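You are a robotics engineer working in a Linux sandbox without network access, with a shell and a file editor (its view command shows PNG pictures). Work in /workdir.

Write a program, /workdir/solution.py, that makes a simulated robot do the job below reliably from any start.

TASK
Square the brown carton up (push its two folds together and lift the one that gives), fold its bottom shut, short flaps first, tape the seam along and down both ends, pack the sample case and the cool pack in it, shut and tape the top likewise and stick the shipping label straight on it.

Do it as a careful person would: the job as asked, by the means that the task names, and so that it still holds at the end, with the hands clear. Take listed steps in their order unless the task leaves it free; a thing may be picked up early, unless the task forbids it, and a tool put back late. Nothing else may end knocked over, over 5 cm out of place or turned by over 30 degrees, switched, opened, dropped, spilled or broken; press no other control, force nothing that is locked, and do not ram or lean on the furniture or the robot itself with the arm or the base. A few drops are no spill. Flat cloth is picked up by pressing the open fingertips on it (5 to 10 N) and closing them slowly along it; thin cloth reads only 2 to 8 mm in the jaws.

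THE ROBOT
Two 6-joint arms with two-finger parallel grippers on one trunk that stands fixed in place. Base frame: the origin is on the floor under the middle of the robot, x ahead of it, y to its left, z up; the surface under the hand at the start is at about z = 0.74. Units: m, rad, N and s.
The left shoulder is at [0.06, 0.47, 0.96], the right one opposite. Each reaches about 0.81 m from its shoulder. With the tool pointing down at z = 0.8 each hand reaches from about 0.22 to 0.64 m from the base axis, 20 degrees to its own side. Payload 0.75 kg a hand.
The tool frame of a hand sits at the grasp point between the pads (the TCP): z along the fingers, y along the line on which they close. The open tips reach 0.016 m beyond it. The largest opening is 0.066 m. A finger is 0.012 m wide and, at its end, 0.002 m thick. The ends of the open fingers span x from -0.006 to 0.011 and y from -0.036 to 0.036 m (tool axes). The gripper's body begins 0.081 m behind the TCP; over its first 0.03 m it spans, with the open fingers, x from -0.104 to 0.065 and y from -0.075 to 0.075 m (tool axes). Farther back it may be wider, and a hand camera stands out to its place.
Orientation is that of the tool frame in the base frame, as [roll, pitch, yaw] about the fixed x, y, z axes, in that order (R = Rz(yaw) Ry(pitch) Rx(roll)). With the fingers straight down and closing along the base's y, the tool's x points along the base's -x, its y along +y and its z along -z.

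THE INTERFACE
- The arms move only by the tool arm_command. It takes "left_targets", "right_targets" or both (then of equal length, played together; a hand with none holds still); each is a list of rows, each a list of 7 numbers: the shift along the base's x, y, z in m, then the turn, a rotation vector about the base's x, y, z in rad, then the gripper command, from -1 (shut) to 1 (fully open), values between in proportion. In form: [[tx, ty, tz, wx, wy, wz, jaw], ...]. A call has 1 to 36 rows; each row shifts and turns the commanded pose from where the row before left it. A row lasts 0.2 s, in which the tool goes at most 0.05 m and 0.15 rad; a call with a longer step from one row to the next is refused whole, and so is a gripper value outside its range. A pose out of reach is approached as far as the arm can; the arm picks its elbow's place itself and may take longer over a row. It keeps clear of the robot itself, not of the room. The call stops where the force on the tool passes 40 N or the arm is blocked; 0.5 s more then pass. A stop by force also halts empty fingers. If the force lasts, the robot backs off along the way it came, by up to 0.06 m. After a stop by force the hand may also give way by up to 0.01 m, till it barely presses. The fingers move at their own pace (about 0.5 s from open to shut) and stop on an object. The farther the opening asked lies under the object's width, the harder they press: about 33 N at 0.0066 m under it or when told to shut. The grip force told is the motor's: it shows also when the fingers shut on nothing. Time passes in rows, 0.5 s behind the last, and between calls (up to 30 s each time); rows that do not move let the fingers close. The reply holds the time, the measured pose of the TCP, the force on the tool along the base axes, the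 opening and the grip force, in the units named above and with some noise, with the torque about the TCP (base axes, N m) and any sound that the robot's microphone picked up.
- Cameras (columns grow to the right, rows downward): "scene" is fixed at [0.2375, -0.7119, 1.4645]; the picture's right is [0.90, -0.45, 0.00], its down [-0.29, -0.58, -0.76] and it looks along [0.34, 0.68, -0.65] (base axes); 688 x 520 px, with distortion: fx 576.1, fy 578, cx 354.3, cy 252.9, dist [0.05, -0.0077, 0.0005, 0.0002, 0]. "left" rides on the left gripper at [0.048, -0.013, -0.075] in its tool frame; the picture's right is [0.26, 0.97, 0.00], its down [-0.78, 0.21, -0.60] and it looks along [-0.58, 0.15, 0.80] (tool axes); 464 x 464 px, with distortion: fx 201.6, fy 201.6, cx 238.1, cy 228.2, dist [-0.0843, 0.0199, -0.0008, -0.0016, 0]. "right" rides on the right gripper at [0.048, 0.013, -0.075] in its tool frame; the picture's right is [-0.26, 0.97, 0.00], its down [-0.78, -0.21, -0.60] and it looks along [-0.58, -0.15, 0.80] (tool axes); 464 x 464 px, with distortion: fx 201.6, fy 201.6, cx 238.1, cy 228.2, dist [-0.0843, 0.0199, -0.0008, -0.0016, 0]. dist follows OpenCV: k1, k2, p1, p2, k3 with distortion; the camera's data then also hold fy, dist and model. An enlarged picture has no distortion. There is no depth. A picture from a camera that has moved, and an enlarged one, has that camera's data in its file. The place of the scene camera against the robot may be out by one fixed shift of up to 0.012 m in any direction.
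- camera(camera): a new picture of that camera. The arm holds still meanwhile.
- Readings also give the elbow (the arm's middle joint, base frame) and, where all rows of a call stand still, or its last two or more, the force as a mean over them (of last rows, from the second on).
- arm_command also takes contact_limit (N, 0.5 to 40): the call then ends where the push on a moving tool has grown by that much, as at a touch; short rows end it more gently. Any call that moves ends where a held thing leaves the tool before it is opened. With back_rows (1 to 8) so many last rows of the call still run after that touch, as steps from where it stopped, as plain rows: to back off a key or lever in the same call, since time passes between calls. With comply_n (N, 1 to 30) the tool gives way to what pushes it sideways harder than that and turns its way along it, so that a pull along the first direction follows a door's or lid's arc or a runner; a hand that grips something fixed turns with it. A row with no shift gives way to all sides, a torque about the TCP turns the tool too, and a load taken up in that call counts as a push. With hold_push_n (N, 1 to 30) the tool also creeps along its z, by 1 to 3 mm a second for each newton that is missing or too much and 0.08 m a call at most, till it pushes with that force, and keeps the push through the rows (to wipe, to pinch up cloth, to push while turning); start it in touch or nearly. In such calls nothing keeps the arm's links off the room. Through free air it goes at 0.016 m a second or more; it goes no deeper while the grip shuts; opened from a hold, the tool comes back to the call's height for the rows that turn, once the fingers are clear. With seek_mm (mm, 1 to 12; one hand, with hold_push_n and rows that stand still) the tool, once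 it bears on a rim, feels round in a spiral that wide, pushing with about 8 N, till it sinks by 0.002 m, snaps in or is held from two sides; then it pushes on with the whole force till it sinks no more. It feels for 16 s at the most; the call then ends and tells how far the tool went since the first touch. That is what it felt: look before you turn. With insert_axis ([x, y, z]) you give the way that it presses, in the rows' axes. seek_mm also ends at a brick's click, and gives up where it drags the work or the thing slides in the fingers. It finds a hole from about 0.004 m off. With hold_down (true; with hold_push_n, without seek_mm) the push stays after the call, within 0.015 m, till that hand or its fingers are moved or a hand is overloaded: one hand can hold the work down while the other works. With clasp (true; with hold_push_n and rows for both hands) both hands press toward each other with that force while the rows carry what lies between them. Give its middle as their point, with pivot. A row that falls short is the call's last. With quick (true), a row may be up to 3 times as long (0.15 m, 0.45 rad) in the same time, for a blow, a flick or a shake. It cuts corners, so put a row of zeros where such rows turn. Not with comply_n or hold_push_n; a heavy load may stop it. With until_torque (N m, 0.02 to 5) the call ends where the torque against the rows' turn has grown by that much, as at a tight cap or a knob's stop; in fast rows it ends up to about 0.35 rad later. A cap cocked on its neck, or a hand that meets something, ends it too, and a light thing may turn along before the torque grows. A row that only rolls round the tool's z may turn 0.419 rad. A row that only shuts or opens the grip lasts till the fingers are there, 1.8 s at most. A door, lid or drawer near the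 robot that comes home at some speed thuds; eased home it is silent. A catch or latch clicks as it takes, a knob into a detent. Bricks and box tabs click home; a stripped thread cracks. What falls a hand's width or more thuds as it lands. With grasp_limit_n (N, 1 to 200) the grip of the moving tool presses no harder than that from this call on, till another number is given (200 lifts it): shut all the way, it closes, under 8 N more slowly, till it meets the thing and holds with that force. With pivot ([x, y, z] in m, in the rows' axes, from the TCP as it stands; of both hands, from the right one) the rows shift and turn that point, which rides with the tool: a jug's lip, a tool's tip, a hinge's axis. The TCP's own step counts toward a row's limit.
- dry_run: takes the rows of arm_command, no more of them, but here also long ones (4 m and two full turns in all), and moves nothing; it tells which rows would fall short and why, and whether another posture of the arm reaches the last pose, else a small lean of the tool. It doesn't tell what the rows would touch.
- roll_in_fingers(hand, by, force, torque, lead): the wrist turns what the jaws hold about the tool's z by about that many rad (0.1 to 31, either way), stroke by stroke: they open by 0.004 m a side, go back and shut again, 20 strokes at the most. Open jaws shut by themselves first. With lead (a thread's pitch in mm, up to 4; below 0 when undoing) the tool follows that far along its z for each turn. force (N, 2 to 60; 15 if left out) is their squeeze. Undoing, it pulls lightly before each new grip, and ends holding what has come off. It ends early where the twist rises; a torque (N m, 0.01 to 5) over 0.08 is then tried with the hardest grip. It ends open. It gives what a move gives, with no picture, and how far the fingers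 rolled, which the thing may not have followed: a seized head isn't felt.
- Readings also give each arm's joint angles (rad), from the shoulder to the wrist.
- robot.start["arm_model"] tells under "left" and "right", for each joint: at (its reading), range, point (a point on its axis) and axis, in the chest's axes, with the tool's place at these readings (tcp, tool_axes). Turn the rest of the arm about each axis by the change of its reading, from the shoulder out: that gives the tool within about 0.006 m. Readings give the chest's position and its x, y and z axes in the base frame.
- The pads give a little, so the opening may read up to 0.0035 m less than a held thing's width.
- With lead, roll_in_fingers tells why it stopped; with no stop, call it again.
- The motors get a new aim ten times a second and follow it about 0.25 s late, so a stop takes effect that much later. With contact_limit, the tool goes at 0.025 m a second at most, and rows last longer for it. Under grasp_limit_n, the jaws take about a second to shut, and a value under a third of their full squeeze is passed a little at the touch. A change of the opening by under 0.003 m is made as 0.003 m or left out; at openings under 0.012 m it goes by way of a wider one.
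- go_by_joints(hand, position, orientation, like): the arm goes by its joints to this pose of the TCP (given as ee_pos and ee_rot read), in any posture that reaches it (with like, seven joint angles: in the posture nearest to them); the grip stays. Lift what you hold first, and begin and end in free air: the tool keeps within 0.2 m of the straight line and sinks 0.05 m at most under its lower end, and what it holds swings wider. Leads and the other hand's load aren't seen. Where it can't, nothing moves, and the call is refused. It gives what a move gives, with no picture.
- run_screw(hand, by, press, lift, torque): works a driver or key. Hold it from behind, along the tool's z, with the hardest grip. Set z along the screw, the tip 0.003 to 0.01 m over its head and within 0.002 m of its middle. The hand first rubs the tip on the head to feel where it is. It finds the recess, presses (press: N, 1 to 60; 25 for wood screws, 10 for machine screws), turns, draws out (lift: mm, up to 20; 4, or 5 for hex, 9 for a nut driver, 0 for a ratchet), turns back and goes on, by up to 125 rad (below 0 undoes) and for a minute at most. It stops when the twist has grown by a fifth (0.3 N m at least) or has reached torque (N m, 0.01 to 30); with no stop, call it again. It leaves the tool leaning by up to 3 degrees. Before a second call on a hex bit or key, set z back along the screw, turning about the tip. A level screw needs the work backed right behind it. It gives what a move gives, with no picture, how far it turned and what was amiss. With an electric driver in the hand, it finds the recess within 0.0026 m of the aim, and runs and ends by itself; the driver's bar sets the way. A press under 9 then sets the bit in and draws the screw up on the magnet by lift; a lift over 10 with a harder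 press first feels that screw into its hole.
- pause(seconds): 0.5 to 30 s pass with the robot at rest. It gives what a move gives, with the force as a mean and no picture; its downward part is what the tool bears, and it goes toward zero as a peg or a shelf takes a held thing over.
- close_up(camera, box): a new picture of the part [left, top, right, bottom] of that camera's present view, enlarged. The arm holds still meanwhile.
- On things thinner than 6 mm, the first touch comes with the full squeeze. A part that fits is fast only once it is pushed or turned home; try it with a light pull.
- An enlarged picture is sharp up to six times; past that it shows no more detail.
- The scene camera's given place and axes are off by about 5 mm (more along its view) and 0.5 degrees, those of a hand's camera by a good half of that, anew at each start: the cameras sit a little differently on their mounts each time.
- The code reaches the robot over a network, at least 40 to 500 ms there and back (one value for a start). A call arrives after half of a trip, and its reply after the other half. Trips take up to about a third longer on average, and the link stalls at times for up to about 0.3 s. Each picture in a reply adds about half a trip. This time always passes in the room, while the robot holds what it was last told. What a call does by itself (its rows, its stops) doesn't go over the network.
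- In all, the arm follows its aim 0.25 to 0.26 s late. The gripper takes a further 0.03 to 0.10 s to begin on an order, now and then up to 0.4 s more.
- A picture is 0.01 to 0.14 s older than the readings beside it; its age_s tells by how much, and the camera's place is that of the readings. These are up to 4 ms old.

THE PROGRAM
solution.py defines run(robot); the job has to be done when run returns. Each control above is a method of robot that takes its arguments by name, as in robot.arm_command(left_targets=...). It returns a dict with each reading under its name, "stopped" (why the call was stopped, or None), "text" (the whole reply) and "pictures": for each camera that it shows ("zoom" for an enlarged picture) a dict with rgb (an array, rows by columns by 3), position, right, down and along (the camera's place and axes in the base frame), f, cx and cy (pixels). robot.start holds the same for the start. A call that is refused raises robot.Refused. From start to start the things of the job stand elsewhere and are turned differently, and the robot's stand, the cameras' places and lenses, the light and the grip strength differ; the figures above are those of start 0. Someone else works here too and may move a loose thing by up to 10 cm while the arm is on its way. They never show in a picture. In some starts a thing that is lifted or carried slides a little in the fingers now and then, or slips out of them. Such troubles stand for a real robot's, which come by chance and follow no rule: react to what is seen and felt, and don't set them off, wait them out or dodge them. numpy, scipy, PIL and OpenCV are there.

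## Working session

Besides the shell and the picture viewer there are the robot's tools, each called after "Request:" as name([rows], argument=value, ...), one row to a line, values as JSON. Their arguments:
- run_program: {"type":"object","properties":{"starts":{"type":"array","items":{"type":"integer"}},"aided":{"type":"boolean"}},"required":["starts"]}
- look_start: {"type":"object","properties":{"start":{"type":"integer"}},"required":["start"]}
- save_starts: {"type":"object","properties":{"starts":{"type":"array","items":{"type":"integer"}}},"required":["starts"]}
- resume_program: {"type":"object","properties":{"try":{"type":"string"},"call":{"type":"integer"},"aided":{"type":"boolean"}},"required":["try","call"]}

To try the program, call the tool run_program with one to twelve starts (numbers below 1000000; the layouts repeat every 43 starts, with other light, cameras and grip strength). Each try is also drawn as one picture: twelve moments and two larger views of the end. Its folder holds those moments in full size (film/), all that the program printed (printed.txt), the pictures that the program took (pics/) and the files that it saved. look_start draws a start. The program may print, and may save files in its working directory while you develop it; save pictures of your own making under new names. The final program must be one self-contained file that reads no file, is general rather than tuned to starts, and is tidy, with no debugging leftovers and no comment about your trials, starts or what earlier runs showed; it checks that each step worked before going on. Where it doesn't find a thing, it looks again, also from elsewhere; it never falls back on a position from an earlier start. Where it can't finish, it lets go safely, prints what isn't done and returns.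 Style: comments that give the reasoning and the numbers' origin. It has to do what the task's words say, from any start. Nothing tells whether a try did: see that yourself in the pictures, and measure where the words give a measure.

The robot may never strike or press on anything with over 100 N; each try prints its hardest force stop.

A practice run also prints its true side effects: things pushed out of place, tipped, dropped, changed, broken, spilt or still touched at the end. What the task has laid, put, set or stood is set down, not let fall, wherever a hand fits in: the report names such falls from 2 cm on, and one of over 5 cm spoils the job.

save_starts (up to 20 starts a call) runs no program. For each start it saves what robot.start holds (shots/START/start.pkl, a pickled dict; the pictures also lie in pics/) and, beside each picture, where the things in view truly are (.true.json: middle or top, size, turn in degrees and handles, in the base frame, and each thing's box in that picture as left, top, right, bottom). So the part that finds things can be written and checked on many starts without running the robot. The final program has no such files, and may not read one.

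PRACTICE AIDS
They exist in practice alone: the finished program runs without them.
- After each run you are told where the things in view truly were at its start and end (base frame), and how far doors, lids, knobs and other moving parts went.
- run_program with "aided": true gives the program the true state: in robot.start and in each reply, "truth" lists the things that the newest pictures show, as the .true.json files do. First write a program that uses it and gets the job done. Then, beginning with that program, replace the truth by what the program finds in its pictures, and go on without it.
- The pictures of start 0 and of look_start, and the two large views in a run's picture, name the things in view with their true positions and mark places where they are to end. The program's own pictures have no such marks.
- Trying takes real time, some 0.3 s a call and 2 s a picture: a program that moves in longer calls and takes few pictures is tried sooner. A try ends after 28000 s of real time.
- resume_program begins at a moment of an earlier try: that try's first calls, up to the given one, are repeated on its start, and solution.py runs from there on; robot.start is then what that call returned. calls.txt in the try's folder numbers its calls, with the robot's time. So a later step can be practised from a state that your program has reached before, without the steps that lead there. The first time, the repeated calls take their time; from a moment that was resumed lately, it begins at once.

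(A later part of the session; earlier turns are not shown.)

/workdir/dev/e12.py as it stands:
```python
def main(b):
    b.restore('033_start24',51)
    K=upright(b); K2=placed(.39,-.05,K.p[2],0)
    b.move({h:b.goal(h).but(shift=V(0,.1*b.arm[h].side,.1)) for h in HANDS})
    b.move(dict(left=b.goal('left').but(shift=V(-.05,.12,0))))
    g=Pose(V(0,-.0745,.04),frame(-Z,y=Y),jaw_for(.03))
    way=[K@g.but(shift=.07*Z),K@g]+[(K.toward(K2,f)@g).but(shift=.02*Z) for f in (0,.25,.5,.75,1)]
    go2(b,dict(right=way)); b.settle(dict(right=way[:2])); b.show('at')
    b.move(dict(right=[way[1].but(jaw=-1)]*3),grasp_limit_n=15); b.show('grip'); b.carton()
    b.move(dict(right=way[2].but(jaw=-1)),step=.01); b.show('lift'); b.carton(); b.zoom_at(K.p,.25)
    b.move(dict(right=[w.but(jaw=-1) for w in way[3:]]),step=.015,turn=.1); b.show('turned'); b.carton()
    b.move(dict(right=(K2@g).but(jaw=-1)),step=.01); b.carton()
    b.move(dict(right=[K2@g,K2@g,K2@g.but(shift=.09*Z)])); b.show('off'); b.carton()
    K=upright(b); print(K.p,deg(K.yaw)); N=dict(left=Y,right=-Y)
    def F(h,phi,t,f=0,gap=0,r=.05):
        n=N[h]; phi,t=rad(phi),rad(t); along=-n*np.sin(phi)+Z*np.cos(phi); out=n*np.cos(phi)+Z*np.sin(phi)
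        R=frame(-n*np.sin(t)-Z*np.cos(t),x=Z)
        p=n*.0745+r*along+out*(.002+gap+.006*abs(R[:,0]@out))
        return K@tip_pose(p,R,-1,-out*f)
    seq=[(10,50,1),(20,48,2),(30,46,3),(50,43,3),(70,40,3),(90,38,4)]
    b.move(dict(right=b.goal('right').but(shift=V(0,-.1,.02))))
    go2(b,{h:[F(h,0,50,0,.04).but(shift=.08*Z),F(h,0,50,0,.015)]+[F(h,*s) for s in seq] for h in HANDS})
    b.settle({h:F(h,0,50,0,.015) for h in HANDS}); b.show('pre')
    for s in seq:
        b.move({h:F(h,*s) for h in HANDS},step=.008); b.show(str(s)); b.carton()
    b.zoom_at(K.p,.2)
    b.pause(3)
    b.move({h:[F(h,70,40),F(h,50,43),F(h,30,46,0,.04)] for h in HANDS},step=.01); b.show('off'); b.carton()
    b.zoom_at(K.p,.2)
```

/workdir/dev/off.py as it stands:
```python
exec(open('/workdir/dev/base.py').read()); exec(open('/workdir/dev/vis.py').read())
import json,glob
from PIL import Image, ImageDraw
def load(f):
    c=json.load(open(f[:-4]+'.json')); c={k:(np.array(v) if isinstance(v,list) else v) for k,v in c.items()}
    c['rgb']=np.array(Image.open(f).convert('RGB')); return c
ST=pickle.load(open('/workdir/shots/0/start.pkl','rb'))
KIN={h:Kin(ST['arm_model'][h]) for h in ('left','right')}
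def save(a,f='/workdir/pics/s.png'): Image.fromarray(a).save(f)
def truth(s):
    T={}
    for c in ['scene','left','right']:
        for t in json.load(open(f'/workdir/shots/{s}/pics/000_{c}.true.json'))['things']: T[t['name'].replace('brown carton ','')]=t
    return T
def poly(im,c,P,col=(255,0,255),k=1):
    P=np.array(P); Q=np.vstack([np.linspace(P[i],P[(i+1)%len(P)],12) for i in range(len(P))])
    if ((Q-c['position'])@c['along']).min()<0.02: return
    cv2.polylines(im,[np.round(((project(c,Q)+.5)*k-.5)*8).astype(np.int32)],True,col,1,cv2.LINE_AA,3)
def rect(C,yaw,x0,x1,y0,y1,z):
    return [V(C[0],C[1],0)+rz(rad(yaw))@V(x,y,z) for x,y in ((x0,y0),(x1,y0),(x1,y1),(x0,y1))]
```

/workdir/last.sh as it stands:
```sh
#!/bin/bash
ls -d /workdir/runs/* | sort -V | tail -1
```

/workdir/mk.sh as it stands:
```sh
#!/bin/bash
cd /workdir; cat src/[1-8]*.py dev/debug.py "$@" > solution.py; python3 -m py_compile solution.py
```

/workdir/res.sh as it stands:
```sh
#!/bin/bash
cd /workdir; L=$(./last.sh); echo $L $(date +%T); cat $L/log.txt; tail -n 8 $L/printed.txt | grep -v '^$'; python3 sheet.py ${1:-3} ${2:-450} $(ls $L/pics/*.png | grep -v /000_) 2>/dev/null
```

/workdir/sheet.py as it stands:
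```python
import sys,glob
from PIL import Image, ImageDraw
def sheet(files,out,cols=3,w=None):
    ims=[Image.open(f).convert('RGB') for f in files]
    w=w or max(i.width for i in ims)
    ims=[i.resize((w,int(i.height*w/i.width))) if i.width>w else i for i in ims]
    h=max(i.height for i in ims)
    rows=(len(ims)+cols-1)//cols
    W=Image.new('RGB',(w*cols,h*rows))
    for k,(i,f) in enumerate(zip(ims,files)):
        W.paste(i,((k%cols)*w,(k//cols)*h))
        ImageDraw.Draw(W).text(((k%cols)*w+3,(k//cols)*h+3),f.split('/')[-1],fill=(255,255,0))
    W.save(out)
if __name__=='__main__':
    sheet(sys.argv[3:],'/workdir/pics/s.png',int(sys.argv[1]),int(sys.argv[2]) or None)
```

```bash
cd /workdir && ./res.sh | sed 's/C\[.*bw/bw/'
```

```text
/workdir/runs/035_start24 07:45:17
    bw:88 ft:1 lb:77 rb:90 
[39 t88] 115 hold 0 |l p[390 55 919] e[-1 -2 2] F[-4 0 4] w0 |r p[383 -110 920] e[-2 0 3] F[-3 0 4] w0
    bw:88 ft:2 lb:109 rb:118 
    bw:88 ft:1 lb:55 rb:60 
[41 t92] 115 hold 0 |l p[392 57 917] e[0 0 0] F[-4 0 5] w0 |r p[383 -110 919] e[-3 0 2] F[-4 0 5] w0
    bw:88 lb:114 rb:120 
    bw:88 lb:58 rb:63 
[43 t96] 115 hold 10 |l p[390 58 918] e[-1 1 1] F[-4 0 6] w0 |r p[385 -109 918] e[-1 0 1] F[-4 -1 3] w0
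    bw:89 lb:114 rb:121 
    bw:89 lb:114 rb:121 
    bw:89 lb:67 rb:72 
[46 t110] 115 hold 30 |l p[392 58 918] e[1 0 1] F[-3 2 5] w0 |r p[385 -110 918] e[-1 -1 0] F[-3 -2 3] w0
    bw:89 lb:115 rb:122 
    bw:89 lb:116 rb:121 
    bw:89 lb:69 rb:73 
[49 t144] 135 hold 0 |l p[391 60 910] e[0 -1 3] F[0 -4 13] w0 |r p[382 -114 906] e[-3 -1 -1] F[0 4 9] w0
    bw:90 lb:138 rb:140 
    bw:90 lb:75 rb:77 
[51 t148] 135 hold 10 |l p[393 61 912] e[1 0 5] F[0 -4 14] w0 |r p[384 -117 907] e[-2 -4 -1] F[1 4 10] w0
    bw:91 lb:138 rb:140 
    bw:91 lb:138 rb:140 
    bw:91 lb:83 rb:84 
    bw:91 lb:83 rb:84 ls: cannot access '/workdir/runs/035_start24/pics/*.png': No such file or directory
```

```bash
cd /workdir
sed -i "s/b.restore('033_start24',51)/b.restore('035_start24',54)/" dev/e12.py; sed -i "s/b.move({h:F(h,\*s) for h in HANDS},step=.008); b.show(str(s)); b.carton()/ok=b.move({h:F(h,*s) for h in HANDS},step=.008); b.show(str(s)); b.carton()\n        if abs(b.force('left')[1])>18: return/" dev/e12.py; ./mk.sh dev/s0.py dev/e12.py; tail -n 1 runs/035_start24/calls.txt
```

```text
54 181.5 s pause
```

Request:
resume_program(try="035_start24", call=54, aided=true)

```text
start 24: the program ran to its end; ended at 234 s after 28 calls; force stops 0; side effects: none; picture: runs/036_start24/film.png
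truly, at the start (base frame, m): brown carton middle [0.367, -0.028, 0.742], turned -90.0 degrees; sample case middle [0.414, 0.22, 0.771], turned -90.0 degrees; brown carton inside top [0.322, -0.028, 0.816], turned -90.0 degrees; cool pack middle [0.31, 0.22, 0.761], turned -90.0 degrees; shipping label middle [0.536, 0.19, 0.815], turned -90.0 degrees; brown carton left wall middle [0.367, 0.005, 0.748], turned to 2.0 degrees (shut 90.0, open 0.0); brown carton left bottom flap middle [0.283, 0.005, 0.748], turned to 0.0 degrees (shut 90.0, open 0.0); brown carton front bottom flap middle [0.279, -0.028, 0.742], turned to 0.0 degrees (shut 90.0, open 0.0); brown carton back wall middle [0.367, -0.173, 0.751], turned to 178.0 degrees (shut 90.0, open 0.0); brown carton left top flap middle [0.451, 0.005, 0.748], turned to 0.0 degrees (shut 90.0, open 0.0); brown carton back bottom flap middle [0.279, -0.173, 0.751], turned to 0.0 degrees (shut 90.0, open 0.0); brown carton front top flap middle [0.455, -0.028, 0.742], turned to 0.0 degrees (shut 90.0, open 0.0); brown carton back top flap middle [0.455, -0.173, 0.751], turned to 0.0 degrees (shut 90.0, open 0.0); cold goods tray middle [0.362, 0.22, 0.748], turned -90.0 degrees; label feeder middle [0.562, 0.19, 0.777], turned -90.0 degrees; red tape gun middle [0.407, -0.4, 0.769], turned 0.0 degrees
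truly, at the end (base frame, m): brown carton middle [0.393, -0.128, 0.864], turned 0.0 degrees; sample case middle [0.414, 0.22, 0.771], turned -90.0 degrees; brown carton inside top [0.393, -0.054, 0.909], turned 0.0 degrees; cool pack middle [0.31, 0.22, 0.761], turned -90.0 degrees; shipping label middle [0.536, 0.19, 0.815], turned -90.0 degrees; brown carton back bottom flap middle [0.393, -0.004, 0.942], turned to 42.9 degrees (shut 90.0, open 0.0); brown carton front bottom flap middle [0.393, -0.101, 0.94], turned to 46.0 degrees (shut 90.0, open 0.0); brown carton back wall middle [0.393, 0.021, 0.864], turned to 89.8 degrees (shut 90.0, open 0.0); brown carton left bottom flap middle [0.323, -0.053, 0.913], turned to 86.4 degrees (shut 90.0, open 0.0); brown carton right bottom flap middle [0.463, -0.054, 0.913], turned to 86.7 degrees (shut 90.0, open 0.0); brown carton left wall middle [0.286, -0.053, 0.864], turned to 90.2 degrees (shut 90.0, open 0.0); brown carton right wall middle [0.499, -0.054, 0.864], turned to 90.2 degrees (shut 90.0, open 0.0); brown carton back top flap middle [0.393, 0.021, 0.776], turned to 0.6 degrees (shut 90.0, open 0.0); brown carton left top flap middle [0.286, -0.053, 0.78], turned to -0.0 degrees (shut 90.0, open 0.0); cold goods tray middle [0.362, 0.22, 0.748], turned -90.0 degrees; label feeder middle [0.562, 0.19, 0.777], turned -90.0 degrees
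truly, parts that move: brown carton left wall turns from 90 (shut) to 0 (open) degrees: 2 at the start, 2 to 91.9 on the way, 90.2 at the end; brown carton left bottom flap turns from 90 (shut) to 0 (open) degrees: 0 at the start, 0 to 138.8 on the way, 86.4 at the end; brown carton front bottom flap turns from 90 (shut) to 0 (open) degrees: 0 at the start, -2.1 to 83.2 on the way, 46 at the end; brown carton back wall turns from 90 (shut) to 0 (open) degrees: 178 at the start, 88.1 to 178 on the way, 89.8 at the end; brown carton left top flap turns from 90 (shut) to 0 (open) degrees: 0 at the start, 0 to 0 on the way, -0 at the end; brown carton back bottom flap turns from 90 (shut) to 0 (open) degrees: 0 at the start, 0 to 78.1 on the way, 42.9 at the end; brown carton front top flap turns from 90 (shut) to 0 (open) degrees: 0 at the start, -0.8 to 2 on the way, 0.6 at the end; brown carton back top flap turns from 90 (shut) to 0 (open) degrees: 0 at the start, 0 to 3.2 on the way, 0.6 at the end
```

```bash
cd /workdir && ./res.sh
```

```text
/workdir/runs/036_start24 07:50:23
right margin 0.38 [1.04 0.58 0.83 0.   1.73 2.64] [0.81 0.43 1.25 0.   1.46 0.81]
[61 t197] at |l p[337 287 1055] e[-5 -1 -1] F[1 0 0] w0 |r p[319 -30 955] e[0 0 1] F[5 9 1] w30
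[62 t200] grip |l p[336 287 1055] e[-5 -1 -1] F[2 -1 0] w0 |r p[318 -30 956] e[-1 0 1] F[3 6 -1] w3
    C[0.319, -0.032, 0.864] y-92 t90 bt:1 bw:91 lb:83 rb:84 
[63 t201] lift |l p[336 287 1055] e[-5 -1 -1] F[2 -1 0] w0 |r p[319 -30 972] e[0 0 -3] F[-1 0 -4] w3
    C[0.317, -0.033, 0.881] y-92 t92 bt:1 bw:91 fb:-2 lb:83 rb:84 
[65 t206] turned |l p[336 287 1056] e[-5 -1 -1] F[2 -1 0] w0 |r p[390 -126 979] e[1 -1 4] F[-5 -6 -3] w3
    C[0.391, -0.132, 0.888] y0 t94 bt:1 bw:90 fb:-2 lb:83 rb:84 
    C[0.391, -0.129, 0.869] y0 t91 bt:1 bw:90 lb:83 rb:84 
[67 t209] off |l p[336 287 1056] e[-5 -1 -1] F[2 0 0] w0 |r p[389 -126 1048] e[-1 -2 3] F[-5 -5 -3] w30
    C[0.391, -0.13, 0.864] y0 t90 bt:1 bw:89 lb:83 rb:84 
[ 0.3905 -0.0555  0.9145] 0.26899229369648125
left margin 0.62 [0.63 0.18 1.59 0.85 0.96 1.84] [0.84 0.56 1.33 0.59 0.82 2.1 ]
right margin 0.66 [0.37 0.02 1.8  0.91 1.13 1.6 ] [0.66 0.32 1.72 0.74 0.81 1.78]
[72 t221] pre |l p[390 52 972] e[0 -1 -3] F[4 -3 -1] w0 |r p[390 -163 978] e[-1 0 3] F[3 1 -2] w0
[73 t222] (10, 50, 1) |l p[393 32 976] e[3 5 1] F[-5 7 0] w0 |r p[392 -143 978] e[2 -5 3] F[-5 -6 0] w0
    C[0.393, -0.128, 0.864] y0 t90 bb:7 bt:1 bw:89 fb:6 lb:83 rb:84 
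[74 t223] (20, 48, 2) |l p[396 25 975] e[6 7 2] F[-6 10 2] w0 |r p[395 -134 977] e[4 -6 4] F[-5 -9 1] w0
    C[0.396, -0.128, 0.864] y-1 t90 bb:14 bt:1 bw:90 fb:14 lb:83 rb:84 
[75 t224] (30, 46, 3) |l p[396 15 973] e[6 6 2] F[-4 9 1] w0 |r p[395 -125 975] e[4 -5 4] F[-5 -8 2] w0
    C[0.396, -0.128, 0.864] y-1 t90 bb:24 bt:1 bw:90 fb:24 lb:83 rb:84 
[76 t225] (50, 43, 3) |l p[397 -2 964] e[6 5 4] F[-4 8 3] w0 |r p[395 -108 965] e[4 -3 5] F[-3 -7 5] w0
    C[0.396, -0.128, 0.864] y-1 t90 bb:42 bt:1 bw:90 fb:44 lb:86 rb:86 
[77 t226] (70, 40, 3) |l p[397 -13 954] e[6 4 6] F[-3 6 4] w0 |r p[395 -98 954] e[4 -3 7] F[-2 -4 6] w0
    C[0.396, -0.128, 0.864] y-1 t90 bb:57 bt:1 bw:90 fb:61 lb:87 rb:87 
[78 t228] (90, 38, 4) |l p[395 -18 938] e[5 3 5] F[1 1 6] w0 |r p[395 -92 940] e[4 -2 7] F[-1 -2 7] w0
    C[0.396, -0.128, 0.864] y-1 t90 bb:77 bt:1 bw:90 fb:81 lb:89 rb:89 
[81 t234] off |l p[389 43 988] e[-1 0 -3] F[5 -4 -1] w0 |r p[389 -156 992] e[-2 -2 2] F[4 4 -1] w0
    C[0.393, -0.128, 0.864] y0 t90 bb:42 bw:90 fb:46 lb:86 rb:86 
```

View /workdir/pics/s.png

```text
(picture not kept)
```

```bash
cd /workdir
ls runs/00[5-9]*/pics runs/01[0-3]*/pics | head -80; cat dev/e3.py | head -40; cat dev/reach.py | head -40
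```

```text
runs/005_start0/pics:
000_left.json
000_left.png
000_right.json
000_right.png
000_scene.json
000_scene.png

runs/006_start0/pics:
000_left.json
000_left.png
000_right.json
000_right.png
000_scene.json
000_scene.png
001_zoom.json
001_zoom.png
002_zoom.json
002_zoom.png
003_zoom.json
003_zoom.png
004_zoom.json
004_zoom.png
006_right.json
006_right.png
007_zoom.json
007_zoom.png

runs/007_start1/pics:
000_left.json
000_left.png
000_right.json
000_right.png
000_scene.json
000_scene.png
002_scene.json
002_scene.png
003_zoom.json
003_zoom.png
004_zoom.json
004_zoom.png
005_zoom.json
005_zoom.png
006_zoom.json
006_zoom.png
007_zoom.json
007_zoom.png
008_zoom.json
008_zoom.png

runs/008_start24/pics:
000_left.json
000_left.png
000_right.json
000_right.png
000_scene.json
000_scene.png
006_scene.json
006_scene.png
012_scene.json
012_scene.png
013_left.json
013_left.png
014_right.json
014_right.png

runs/009_start24/pics:
015_right.json
015_right.png
018_scene.json
018_scene.png
019_zoom.json
019_zoom.png
021_zoom.json
021_zoom.png
024_zoom.json
024_zoom.png
026_zoom.json
026_zoom.png
028_zoom.json
def main(b):
    rng=np.random.default_rng(1)
    DOWN=frame([0,0,-1],y=[0,1,0])
    b.move(right=(V(.36,-.40,1.0),DOWN,1)); 
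    g=b.T['red tape gun']; Rg=rz(rad(g['yaw'])); G=np.array(g['centre'])+Rg@V(-.042,-.017,0)
    s=b.T['sample case']; Rs=rz(rad(s['yaw'])); S=np.array(s['centre'])
    RL=frame([0,0,-1],y=Rs[:,1]); RR=Rg@DOWN
    b.move(left=(S+V(0,0,.07),RL,1),right=(G+V(0,0,.07),RR,0.5)); b.show('over')
    for h in HANDS:
        pass
    eL=b.pose('left')[0]-b.cmd['left'][0]; eR=b.pose('right')[0]-b.cmd['right'][0]
    b.move(left=(S-eL*V(1,1,0),),right=(G-eR*V(1,1,0)-V(0,0,.004),),step=.015); b.show('at'); b.pic('left'); b.pic('right')
    b.move(left=(None,None,-1),right=(None,None,-1),hold=3); b.show('shut')
    b.move(left=(S+V(0,0,.25),),right=(G+V(0,0,.25),)); b.show('up'); print(b.T.get('red tape gun'),b.T.get('sample case')); b.pic('right'); b.pic()
    for i in range(45):
        W={}
        for h,sg in (('left',1),('right',-1)):
            while True:
                p=V(rng.uniform(.28,.5),sg*rng.uniform(.2,.45),rng.uniform(1.03,1.2))
                if i%3: p=np.clip(b.cmd[h][0]+rng.normal(0,.02,3),[.28,-1,1.03],[.5,1,1.2]); R=rot(rng.normal(0,.05,3))@b.cmd[h][1]
                else: R=rz(-sg*rng.uniform(0,1.0))@ry(-rng.uniform(0,1.5))@DOWN@rz(rng.uniform(-.5,.5))
                q,e=b.kin[h].ik(p,R,b.q(h))
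                if e<1e-4 and abs(q[4])>0.3 and np.abs(q-b.q(h)).max()<1.5 and q[2]>0.6 and abs(p[1])>.2 and q[1]>-0.7: break
            W[h]=(p,R)
        b.move(**W); 
        if i%5==0: b.show(str(i)); print(b.T.get('red tape gun'))
    b.pic('right'); b.pic()
exec(open('/workdir/dev/off.py').read())
K=KIN['right']; print(K.rng.T); print(K.at); print(K.pt); print(K.ax)
def gunpose(C,yaw,s,z,lam,alpha=0):
    S=-rz(rad(yaw))[:,0]; Z=V(0,0,1); lam=rad(lam)
    u=-(np.sin(lam)*S+np.cos(lam)*Z); v=-np.cos(lam)*S+np.sin(lam)*Z; w=np.cross(u,v)
    p=V(C[0],C[1],TABLE)+S*s+Z*z-.1835*u+.0335*v
    a=rad(alpha); return p,frame(-w*np.cos(a)+u*np.sin(a),x=-u)
def ev(C,yaw,h,alpha=0):
    path=[(-.125,h-.05,-10),(-.125,h+.012,-10),(-.05,h+.012,0),(.05,h+.012,25),(.121,h+.012,45),(.121,h-.055,55),(.121,h-.055,25)]
    best=None
    for q4 in (-1.5,1.5):
      for q3 in (-1.5,0,1.5):
        q=V(.6,0,1,q3,q4,0); o=[];Q=[]
        for s,z,l in path:
            p,R=gunpose(C,yaw,s,z,l,alpha); q,e=K.ik(p,R,q,150); Q.append(q); W=p-.2*R[:,2]; o.append((e,np.linalg.norm(W-V(.06,-.47,.96))))
        Q=np.array(Q); o=np.array(o); sc=o[:,0].max()*100+np.abs(np.diff(Q,axis=0)).max()
        if best is None or sc<best[0]: best=(sc,Q,o)
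    return best
for yaw in (20,0,-20,-40,-60):
  for C in ((.40,-.05),(.43,-.12),(.38,-.15)):
    for h in (.177,.108):
        sc,Q,o=ev(C,yaw,h); print(yaw,C,h,'err%.3f'%o[:,0].max(),'reach',o[:,1].min().round(2),o[:,1].max().round(2),'q3',Q[:,3].round(1),'q4',Q[:,4].round(1))
```

```bash
cd /workdir && ls
```

```text
__pycache__
dev
last.sh
mk.sh
pics
res.sh
runs
sheet.py
shots
solution.py
src
start0
```

```bash
cd /workdir && cat src/10_math.py src/20_motion.py dev/debug.py
```

```text
import re

import cv2
import numpy as np
from scipy.optimize import least_squares
from scipy.spatial.transform import Rotation

rad, deg = np.radians, np.degrees
HANDS = ('left', 'right')
TABLE = 0.74


class Trouble(Exception):
    """A step cannot be done or did not work."""


# ---------------------------------------------------------------- geometry

def V(*a):
    return np.array(a, float)


X, Y, Z = np.eye(3)
ZERO = V(0, 0, 0)


def norm(v):
    return float(np.linalg.norm(v))


def unit(v):
    return np.asarray(v, float) / np.linalg.norm(v)


def rot(v):
    return cv2.Rodrigues(np.asarray(v, float))[0]


def rotvec(R):
    return Rotation.from_matrix(R).as_rotvec()


def rx(a):
    return rot(a * X)


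def ry(a):
    return rot(a * Y)


def rz(a):
    return rot(a * Z)


def wrap(a, period=2 * np.pi):
    return (a + period / 2) % period - period / 2


def frame(z, x=None, y=None):
    """Axes with the given z, and x (or y) as near to the given one as possible."""
    z = unit(z)
    if x is None:
        x = np.cross(y, z)
    x = unit(x - z * (x @ z))
    return np.column_stack([x, np.cross(z, x), z])


class Pose:
    """A place and its axes. As a hand's target it also holds the jaw command (None: as before)
    and the force with which the hand is to push."""

    def __init__(self, p, R, jaw=None, push=ZERO):
        self.p, self.R, self.jaw, self.push = np.asarray(p, float), R, jaw, push

    def __matmul__(self, o):
        if isinstance(o, Pose):
            return Pose(self.p + self.R @ o.p, self.R @ o.R, o.jaw, self.R @ o.push)
        return self.p + np.asarray(o, float) @ self.R.T

    def inv(self):
        return Pose(-self.R.T @ self.p, self.R.T)

    def but(self, shift=ZERO, jaw=None, push=None):
        return Pose(self.p + shift, self.R, self.jaw if jaw is None else jaw, self.push if push is None else push)

    def toward(self, o, f):
        return Pose(self.p + f * (o.p - self.p), rot(f * rotvec(o.R @ self.R.T)) @ self.R, o.jaw,
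                    self.push + f * (o.push - self.push))

    @property
    def yaw(self):
        return float(np.arctan2(self.R[1, 0], self.R[0, 0]))


def placed(x, y, z, yaw):
    return Pose(V(x, y, z), rz(yaw))


def jaw_for(width):
    return 2 * width / 0.066 - 1


# ---------------------------------------------------------------- the arms

# Link lengths as robot.start['arm_model'] gives them; with all joints at zero the arm points straight up.
UPPER, ELBOW_OFFSET, FOREARM, HAND = 0.3, 0.0595, 0.3, 0.1998
Q_LOW = V(-3.05, -1.81, 0.04, -3.05, -1.83, -3.05)
Q_HIGH = V(3.05, 1.22, 3.10, 3.05, 2.19, 3.05)
# How far each joint trails its aim: by friction (rad), by the hand's own weight (rad per m of lever)
# and under a load (rad per N m).
FRICTION = V(0.0025, 0.011, 0.009, 0.004, 0.0045, 0.004)
SAG = V(0, 0.037, 0.026, 0.06, 0, 0)
GIVE = V(0.015, 0.0042, 0.0042, 0.025, 0.008, 0.08)
TIP = 0.016
# Outermost points of the gripper's body in tool axes: finger rail, both camera mounts, wrist.
BODY = V(*[(x, s * y, z) for s in (-1, 1) for x, y, z in (
    (0.02, 0.075, -0.081), (-0.02, 0.075, -0.081), (0, 0.075, -0.111), (-0.104, 0.025, -0.081),
    (-0.104, 0.025, -0.13), (0.065, 0.025, -0.065), (0.065, 0.025, -0.11), (0.03, 0.035, -0.2), (-0.03, 0.035, -0.2))])


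class Arm:
    """Kinematics of one arm, and what it was last told."""

    def __init__(self, name):
        self.name = name
        self.side = 1 if name == 'left' else -1
        self.shoulder = V(0.06, 0.47 * self.side, 0.96)
        self.sign = V(-self.side, 1, 1, -self.side, 1, -self.side)
        self.goal = self.command = self.q = None
        self.drag = np.zeros(6)        # the way each joint last turned, -1 to 1
        self.load = (0.0, ZERO)        # weight held, and where in tool axes

    def chain(self, q):
        """The tool's pose, with a point and the axis of each joint."""
        a = q * self.sign
        R0 = rz(a[0])
        R2 = R0 @ ry(a[1] + a[2])
        R3 = R2 @ rz(a[3])
        R = R3 @ ry(a[4]) @ rz(a[5])
        elbow = self.shoulder + R0 @ ry(a[1]) @ V(ELBOW_OFFSET, 0, UPPER)
        wrist = elbow + FOREARM * R2[:, 2]
        points = V(self.shoulder, self.shoulder, elbow, wrist, wrist, wrist)
        axes = V(Z, R0[:, 1], R0[:, 1], R2[:, 2], R3[:, 1], R[:, 2]) * self.sign[:, None]
        return Pose(wrist + HAND * R[:, 2], R), points, axes

    def stretch(self, pose):
        return norm(pose.p - HAND * pose.R[:, 2] - self.shoulder)

    def solve(self, pose, near=None):
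        """Joint angles for a pose: those nearest to near, else with the wrist bent forward."""
        d = pose.p - HAND * pose.R[:, 2] - self.shoulder
        upper, offset = np.hypot(UPPER, ELBOW_OFFSET), np.arctan2(ELBOW_OFFSET, UPPER)
        bend = np.arccos(np.clip((d @ d - upper ** 2 - FOREARM ** 2) / (2 * upper * FOREARM), -1, 1))
        lean = np.arctan2(np.hypot(d[0], d[1]), d[2]) - np.arctan2(FOREARM * np.sin(bend), upper + FOREARM * np.cos(bend))
        waist = np.arctan2(d[1], d[0])
        M = (rz(waist) @ ry(lean + bend)).T @ pose.R
        q = self.sign * V(waist, lean - offset, bend + offset, np.arctan2(M[1, 2], M[0, 2]),
                          np.arccos(np.clip(M[2, 2], -1, 1)), np.arctan2(M[2, 1], -M[2, 0]))
        if near is None:
            return q
        both = [near + wrap(c - near) for c in (q, q * V(1, 1, 1, 1, -1, 1) + V(0, 0, 0, np.pi, 0, np.pi))]
        return min(both, key=lambda c: norm(c - near))

    def follow(self, poses, q=None):
        """Joint angles along a path, and the least margin (rad) to a joint's end, to the stretched elbow
        and to the straight wrist, where the forearm would have to spin."""
        qs = []
        for pose in poses:
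            q = self.solve(pose, q)
            qs.append(q)
        qs = np.array(qs)
        margin = min((qs - Q_LOW).min(), (Q_HIGH - qs).min(), qs[:, 2].min() - 0.45, np.abs(qs[:, 4]).min() - 0.15)
        return qs, margin

    def aim(self, q, drag, push):
        """The pose to command so that the soft joints come to rest at q while the tips push as asked."""
        pose, points, axes = self.chain(q)

        def torque(at, force):
            return (np.cross(at - points, force) * axes).sum(1)

        weight, where = self.load
        return self.chain(q + FRICTION * drag - SAG * torque(points[4] + 0.08 * pose.R[:, 2], -Z)
                          + GIVE * (torque(pose @ (TIP * Z), push) + torque(pose @ where, weight * Z)))[0]


class Rig:
    """Moves the hands through absolute poses, given as the robot reads them."""

    def __init__(self, robot):
        self.robot, self.reply, self.halted = robot, robot.start, False
        self.arm = {h: Arm(h) for h in HANDS}
        for h, arm in self.arm.items():
            arm.q = self.joints(h)
            arm.command = arm.goal = self.read(h).but(jaw=1.0)

    def call(self, name, **args):
        reply = getattr(self.robot, name)(**args)
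        if 'left_ee_pos' in reply:
            self.reply = reply
        return reply

    def read(self, h):
        return Pose(self.reply[h + '_ee_pos'], Rotation.from_euler('xyz', self.reply[h + '_ee_rot']).as_matrix())

    def joints(self, h):
        return np.delete(self.reply[h + '_joint angles'], 2)

    def force(self, h):
        return V(*self.reply[h + '_contact_force'])

    def width(self, h):
        return self.reply[h + '_grip_width']

    def goal(self, h):
        return self.arm[h].goal

    def move(self, ways, step=0.03, turn=0.11, **options):
        """Each hand goes through its list of poses, the hands in step with each other. Tells if it ran through."""
        ways = {h: [w] if isinstance(w, Pose) else list(w) for h, w in ways.items()}
        paths = {h: [self.goal(h)] for h in ways}
        for i in range(max(map(len, ways.values()))):
            legs = {}
            for h, way in ways.items():
                a, b = paths[h][-1], way[min(i, len(way) - 1)]
                legs[h] = a, b if b.jaw is not None else b.but(jaw=a.jaw)
            rows = max(max(norm(b.p - a.p) / step, norm(rotvec(b.R @ a.R.T)) / turn, norm(b.push - a.push) / 3)
                       for a, b in legs.values())
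            rows = max(1, int(np.ceil(rows - 1e-6)))
            for h, (a, b) in legs.items():
                paths[h] += [a.toward(b, k / rows) for k in range(1, rows + 1)]
        plans = {h: self.plan(self.arm[h], path[1:]) for h, path in paths.items()}
        count = len(next(iter(paths.values()))) - 1
        for first in range(1, count + 1, 36):
            reply = self.call('arm_command', **options,
                              **{h + '_targets': [s[0] for s in plan[first:first + 36]] for h, plan in plans.items()})
            why = reply['stopped'] or ' '.join(l for l in reply['text'].split('\n') if 'out of reach' in l)
            row = re.search(r'row (\d+)', why)
            last = min(count, first + (int(row[1]) - 1 if row else 35))
            self.halted = why
            for h, plan in plans.items():
                arm = self.arm[h]
                _, arm.command, arm.goal, arm.q, arm.drag = plan[last]
                if why:
                    self.trim(h)
            if why:
                return False
        return True

    @staticmethod
    def plan(arm, path):
        q, drag, command = arm.q, arm.drag, arm.command
        plan = [(None, command, arm.goal, q, drag)]
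        for pose in path:
            before, q = q, arm.solve(pose, q)
            drag = np.clip(drag + (q - before) / 0.004, -1, 1)
            aim = arm.aim(q, drag, pose.push)
            shift, turn = aim.p - command.p, rotvec(aim.R @ command.R.T)
            shift *= min(1, 0.0499 / (norm(shift) + 1e-9))
            turn *= min(1, 0.1499 / (norm(turn) + 1e-9))
            command = Pose(command.p + shift, rot(turn) @ command.R)
            plan.append(([*map(float, shift), *map(float, turn), float(pose.jaw)], command, pose, q, drag))
        return plan

    def trim(self, *hands):
        """Take the hand as being just where it was meant to be. Rows are relative, so the moves that follow
        make up for whatever it was off by."""
        for h in hands:
            arm = self.arm[h]
            arm.goal = self.read(h).but(jaw=arm.goal.jaw, push=ZERO)
            arm.q = arm.solve(arm.goal, self.joints(h))
            arm.command = arm.aim(arm.q, arm.drag, ZERO)

    def settle(self, targets, within=0.0015, **options):
        """Move through free air, and correct what the readings show to be left over."""
        self.move(targets, **options)
        ends = {h: w if isinstance(w, Pose) else w[-1] for h, w in targets.items()}
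        for _ in range(2):
            off = {h: end for h, end in ends.items() if norm(self.read(h).p - end.p) > within}
            if not off or self.halted:
                break
            self.trim(*off)
            self.move(off)

    def swing(self, targets):
        """Go by evenly turning joints to poses in free air, given with the joint angles to end in."""
        qs = {h: (self.arm[h].q, q) for h, (_, q) in targets.items()}
        for h, (a, b) in list(qs.items()):
            if a[4] * b[4] < 0:
                self.flip(h, *targets[h])
                del qs[h]
        if qs:
            n = int(max(np.abs(b - a).max() for a, b in qs.values()) / 0.1) + 1
            self.move({h: [self.arm[h].chain(a + (b - a) * k / n)[0].but(jaw=targets[h][0].jaw) for k in range(1, n + 1)]
                       for h, (a, b) in qs.items()}, step=0.045, turn=0.14)

    def flip(self, h, pose, q):
        """Rows cannot take the wrist through its straight position; the robot's own joint move can."""
        self.call('go_by_joints', hand=h, position=pose.p.tolist(), like=np.insert(q, 2, 0).tolist(),
                  orientation=Rotation.from_matrix(pose.R).as_euler('xyz').tolist())
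        arm = self.arm[h]
        arm.command, arm.goal, arm.drag = pose, pose.but(jaw=arm.goal.jaw), np.zeros(6)
        arm.q = arm.solve(pose, self.joints(h))

    def pause(self, seconds):
        self.call('pause', seconds=seconds)


import sys, pickle, copy, time
np.set_printoptions(precision=4, suppress=True, linewidth=200)
class DRig(Rig):
    def __init__(s,robot):
        s.n=0; s.T={}; s.hist=[]; s.states={}; s.mem={}; s.scene=None
        super().__init__(robot); s.note(robot.start)
    def note(s,r):
        if r.get('truth'):
            s.fresh={t['name'].replace('brown carton ',''):t for t in r['truth']}; s.T.update(s.fresh)
    def snap(s): s.states[s.n]=pickle.dumps(dict(arm={h:{k:(('P',v.p,v.R,v.jaw,v.push) if isinstance(v,Pose) else v) for k,v in a.__dict__.items()} for h,a in s.arm.items()},n=s.n,mem=s.mem,scene=s.scene,T=s.T,reply={k:v for k,v in s.reply.items() if k!='pictures'}))
    def restore(s,run,n):
        s.states={k:v for k,v in pickle.load(open(f'/workdir/runs/{run}/states.pkl','rb')).items() if k<=n}
        d=pickle.loads(s.states[n]); s.n=d['n']; s.mem=d['mem']; s.scene=d['scene']; s.T={**d['T'],**s.T}; s.reply=d['reply']
        for h,a in d['arm'].items(): s.arm[h].__dict__.update({k:(Pose(*v[1:]) if isinstance(v,tuple) and isinstance(v[0],str) else v) for k,v in a.items()})
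    def call(s,name,**k):
        s.snap(); r=super().call(name,**k); s.n+=1; s.note(r)
        s.hist.append((name,k,{a:b for a,b in r.items() if a!='pictures'}))
        why=(r.get('stopped') or '')+' '.join(l for l in r['text'].split('\n') if 'out of reach' in l)
        if why and 'as was asked' not in why: print('  STOP',s.n,why[:200])
        return r
    def pic(s,cam='scene'): return s.call('camera',camera=cam)['pictures'][cam]
    def zoom(s,cam,box): return s.call('close_up',camera=cam,box=[int(b) for b in box])['pictures']['zoom']
    def zoom_at(s,p,half=0.2):
        if s.scene is None: s.scene={k:v for k,v in (s.robot.start['pictures'].get('scene') or s.pic()).items() if k!='rgb'}
        c=s.scene; d=np.asarray(p)-c['position']; z=d@c['along']
        u=c['cx']+c['f']*(d@c['right'])/z; v=c['cy']+c['f']*(d@c['down'])/z; w=half*c['f']/z
        return s.zoom('scene',[max(0,u-w*1.33),max(0,v-w),min(688,u+w*1.33),min(520,v+w)])
    def show(s,tag='',hands=HANDS):
        o='[%d t%.0f] %s'%(s.n,s.reply['t'],tag)
        for h in hands:
            r=s.read(h); g=s.goal(h)
            o+=' |%s p%s e%s F%s w%.0f'%(h[0],np.round(r.p*1e3).astype(int),np.round((r.p-g.p)*1e3).astype(int),np.round(s.force(h)).astype(int),1e3*s.width(h))
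        extra=[l[:150] for l in s.reply['text'].split('\n') if not l.startswith(('left','right','chest','t:','stop'))]
        print(re.sub(r' +',' ',o).replace('[ ','['),*extra)
    def carton(s):
        o='    '; c=s.fresh.get('brown carton')
        if c: o+='C%s y%d t%s '%(c['centre'],c['yaw'],c['tilt'])
        for k,t in sorted(s.fresh.items()):
            if 'now' in t and abs(t['now'])>=1 and k not in ('right wall','left wall'): o+=''.join(w[0] for w in k.split()[:2])+':%d '%(t['now'] if k!='back wall' else 180-t['now'])
        print(o)
def run(robot):
    sys.stdout=open('log.txt','w',buffering=1)
    b=DRig(robot)
    try: main(b)
    finally:
        b.snap(); pickle.dump(b.hist,open('hist.pkl','wb')); pickle.dump(b.states,open('states.pkl','wb'))
```

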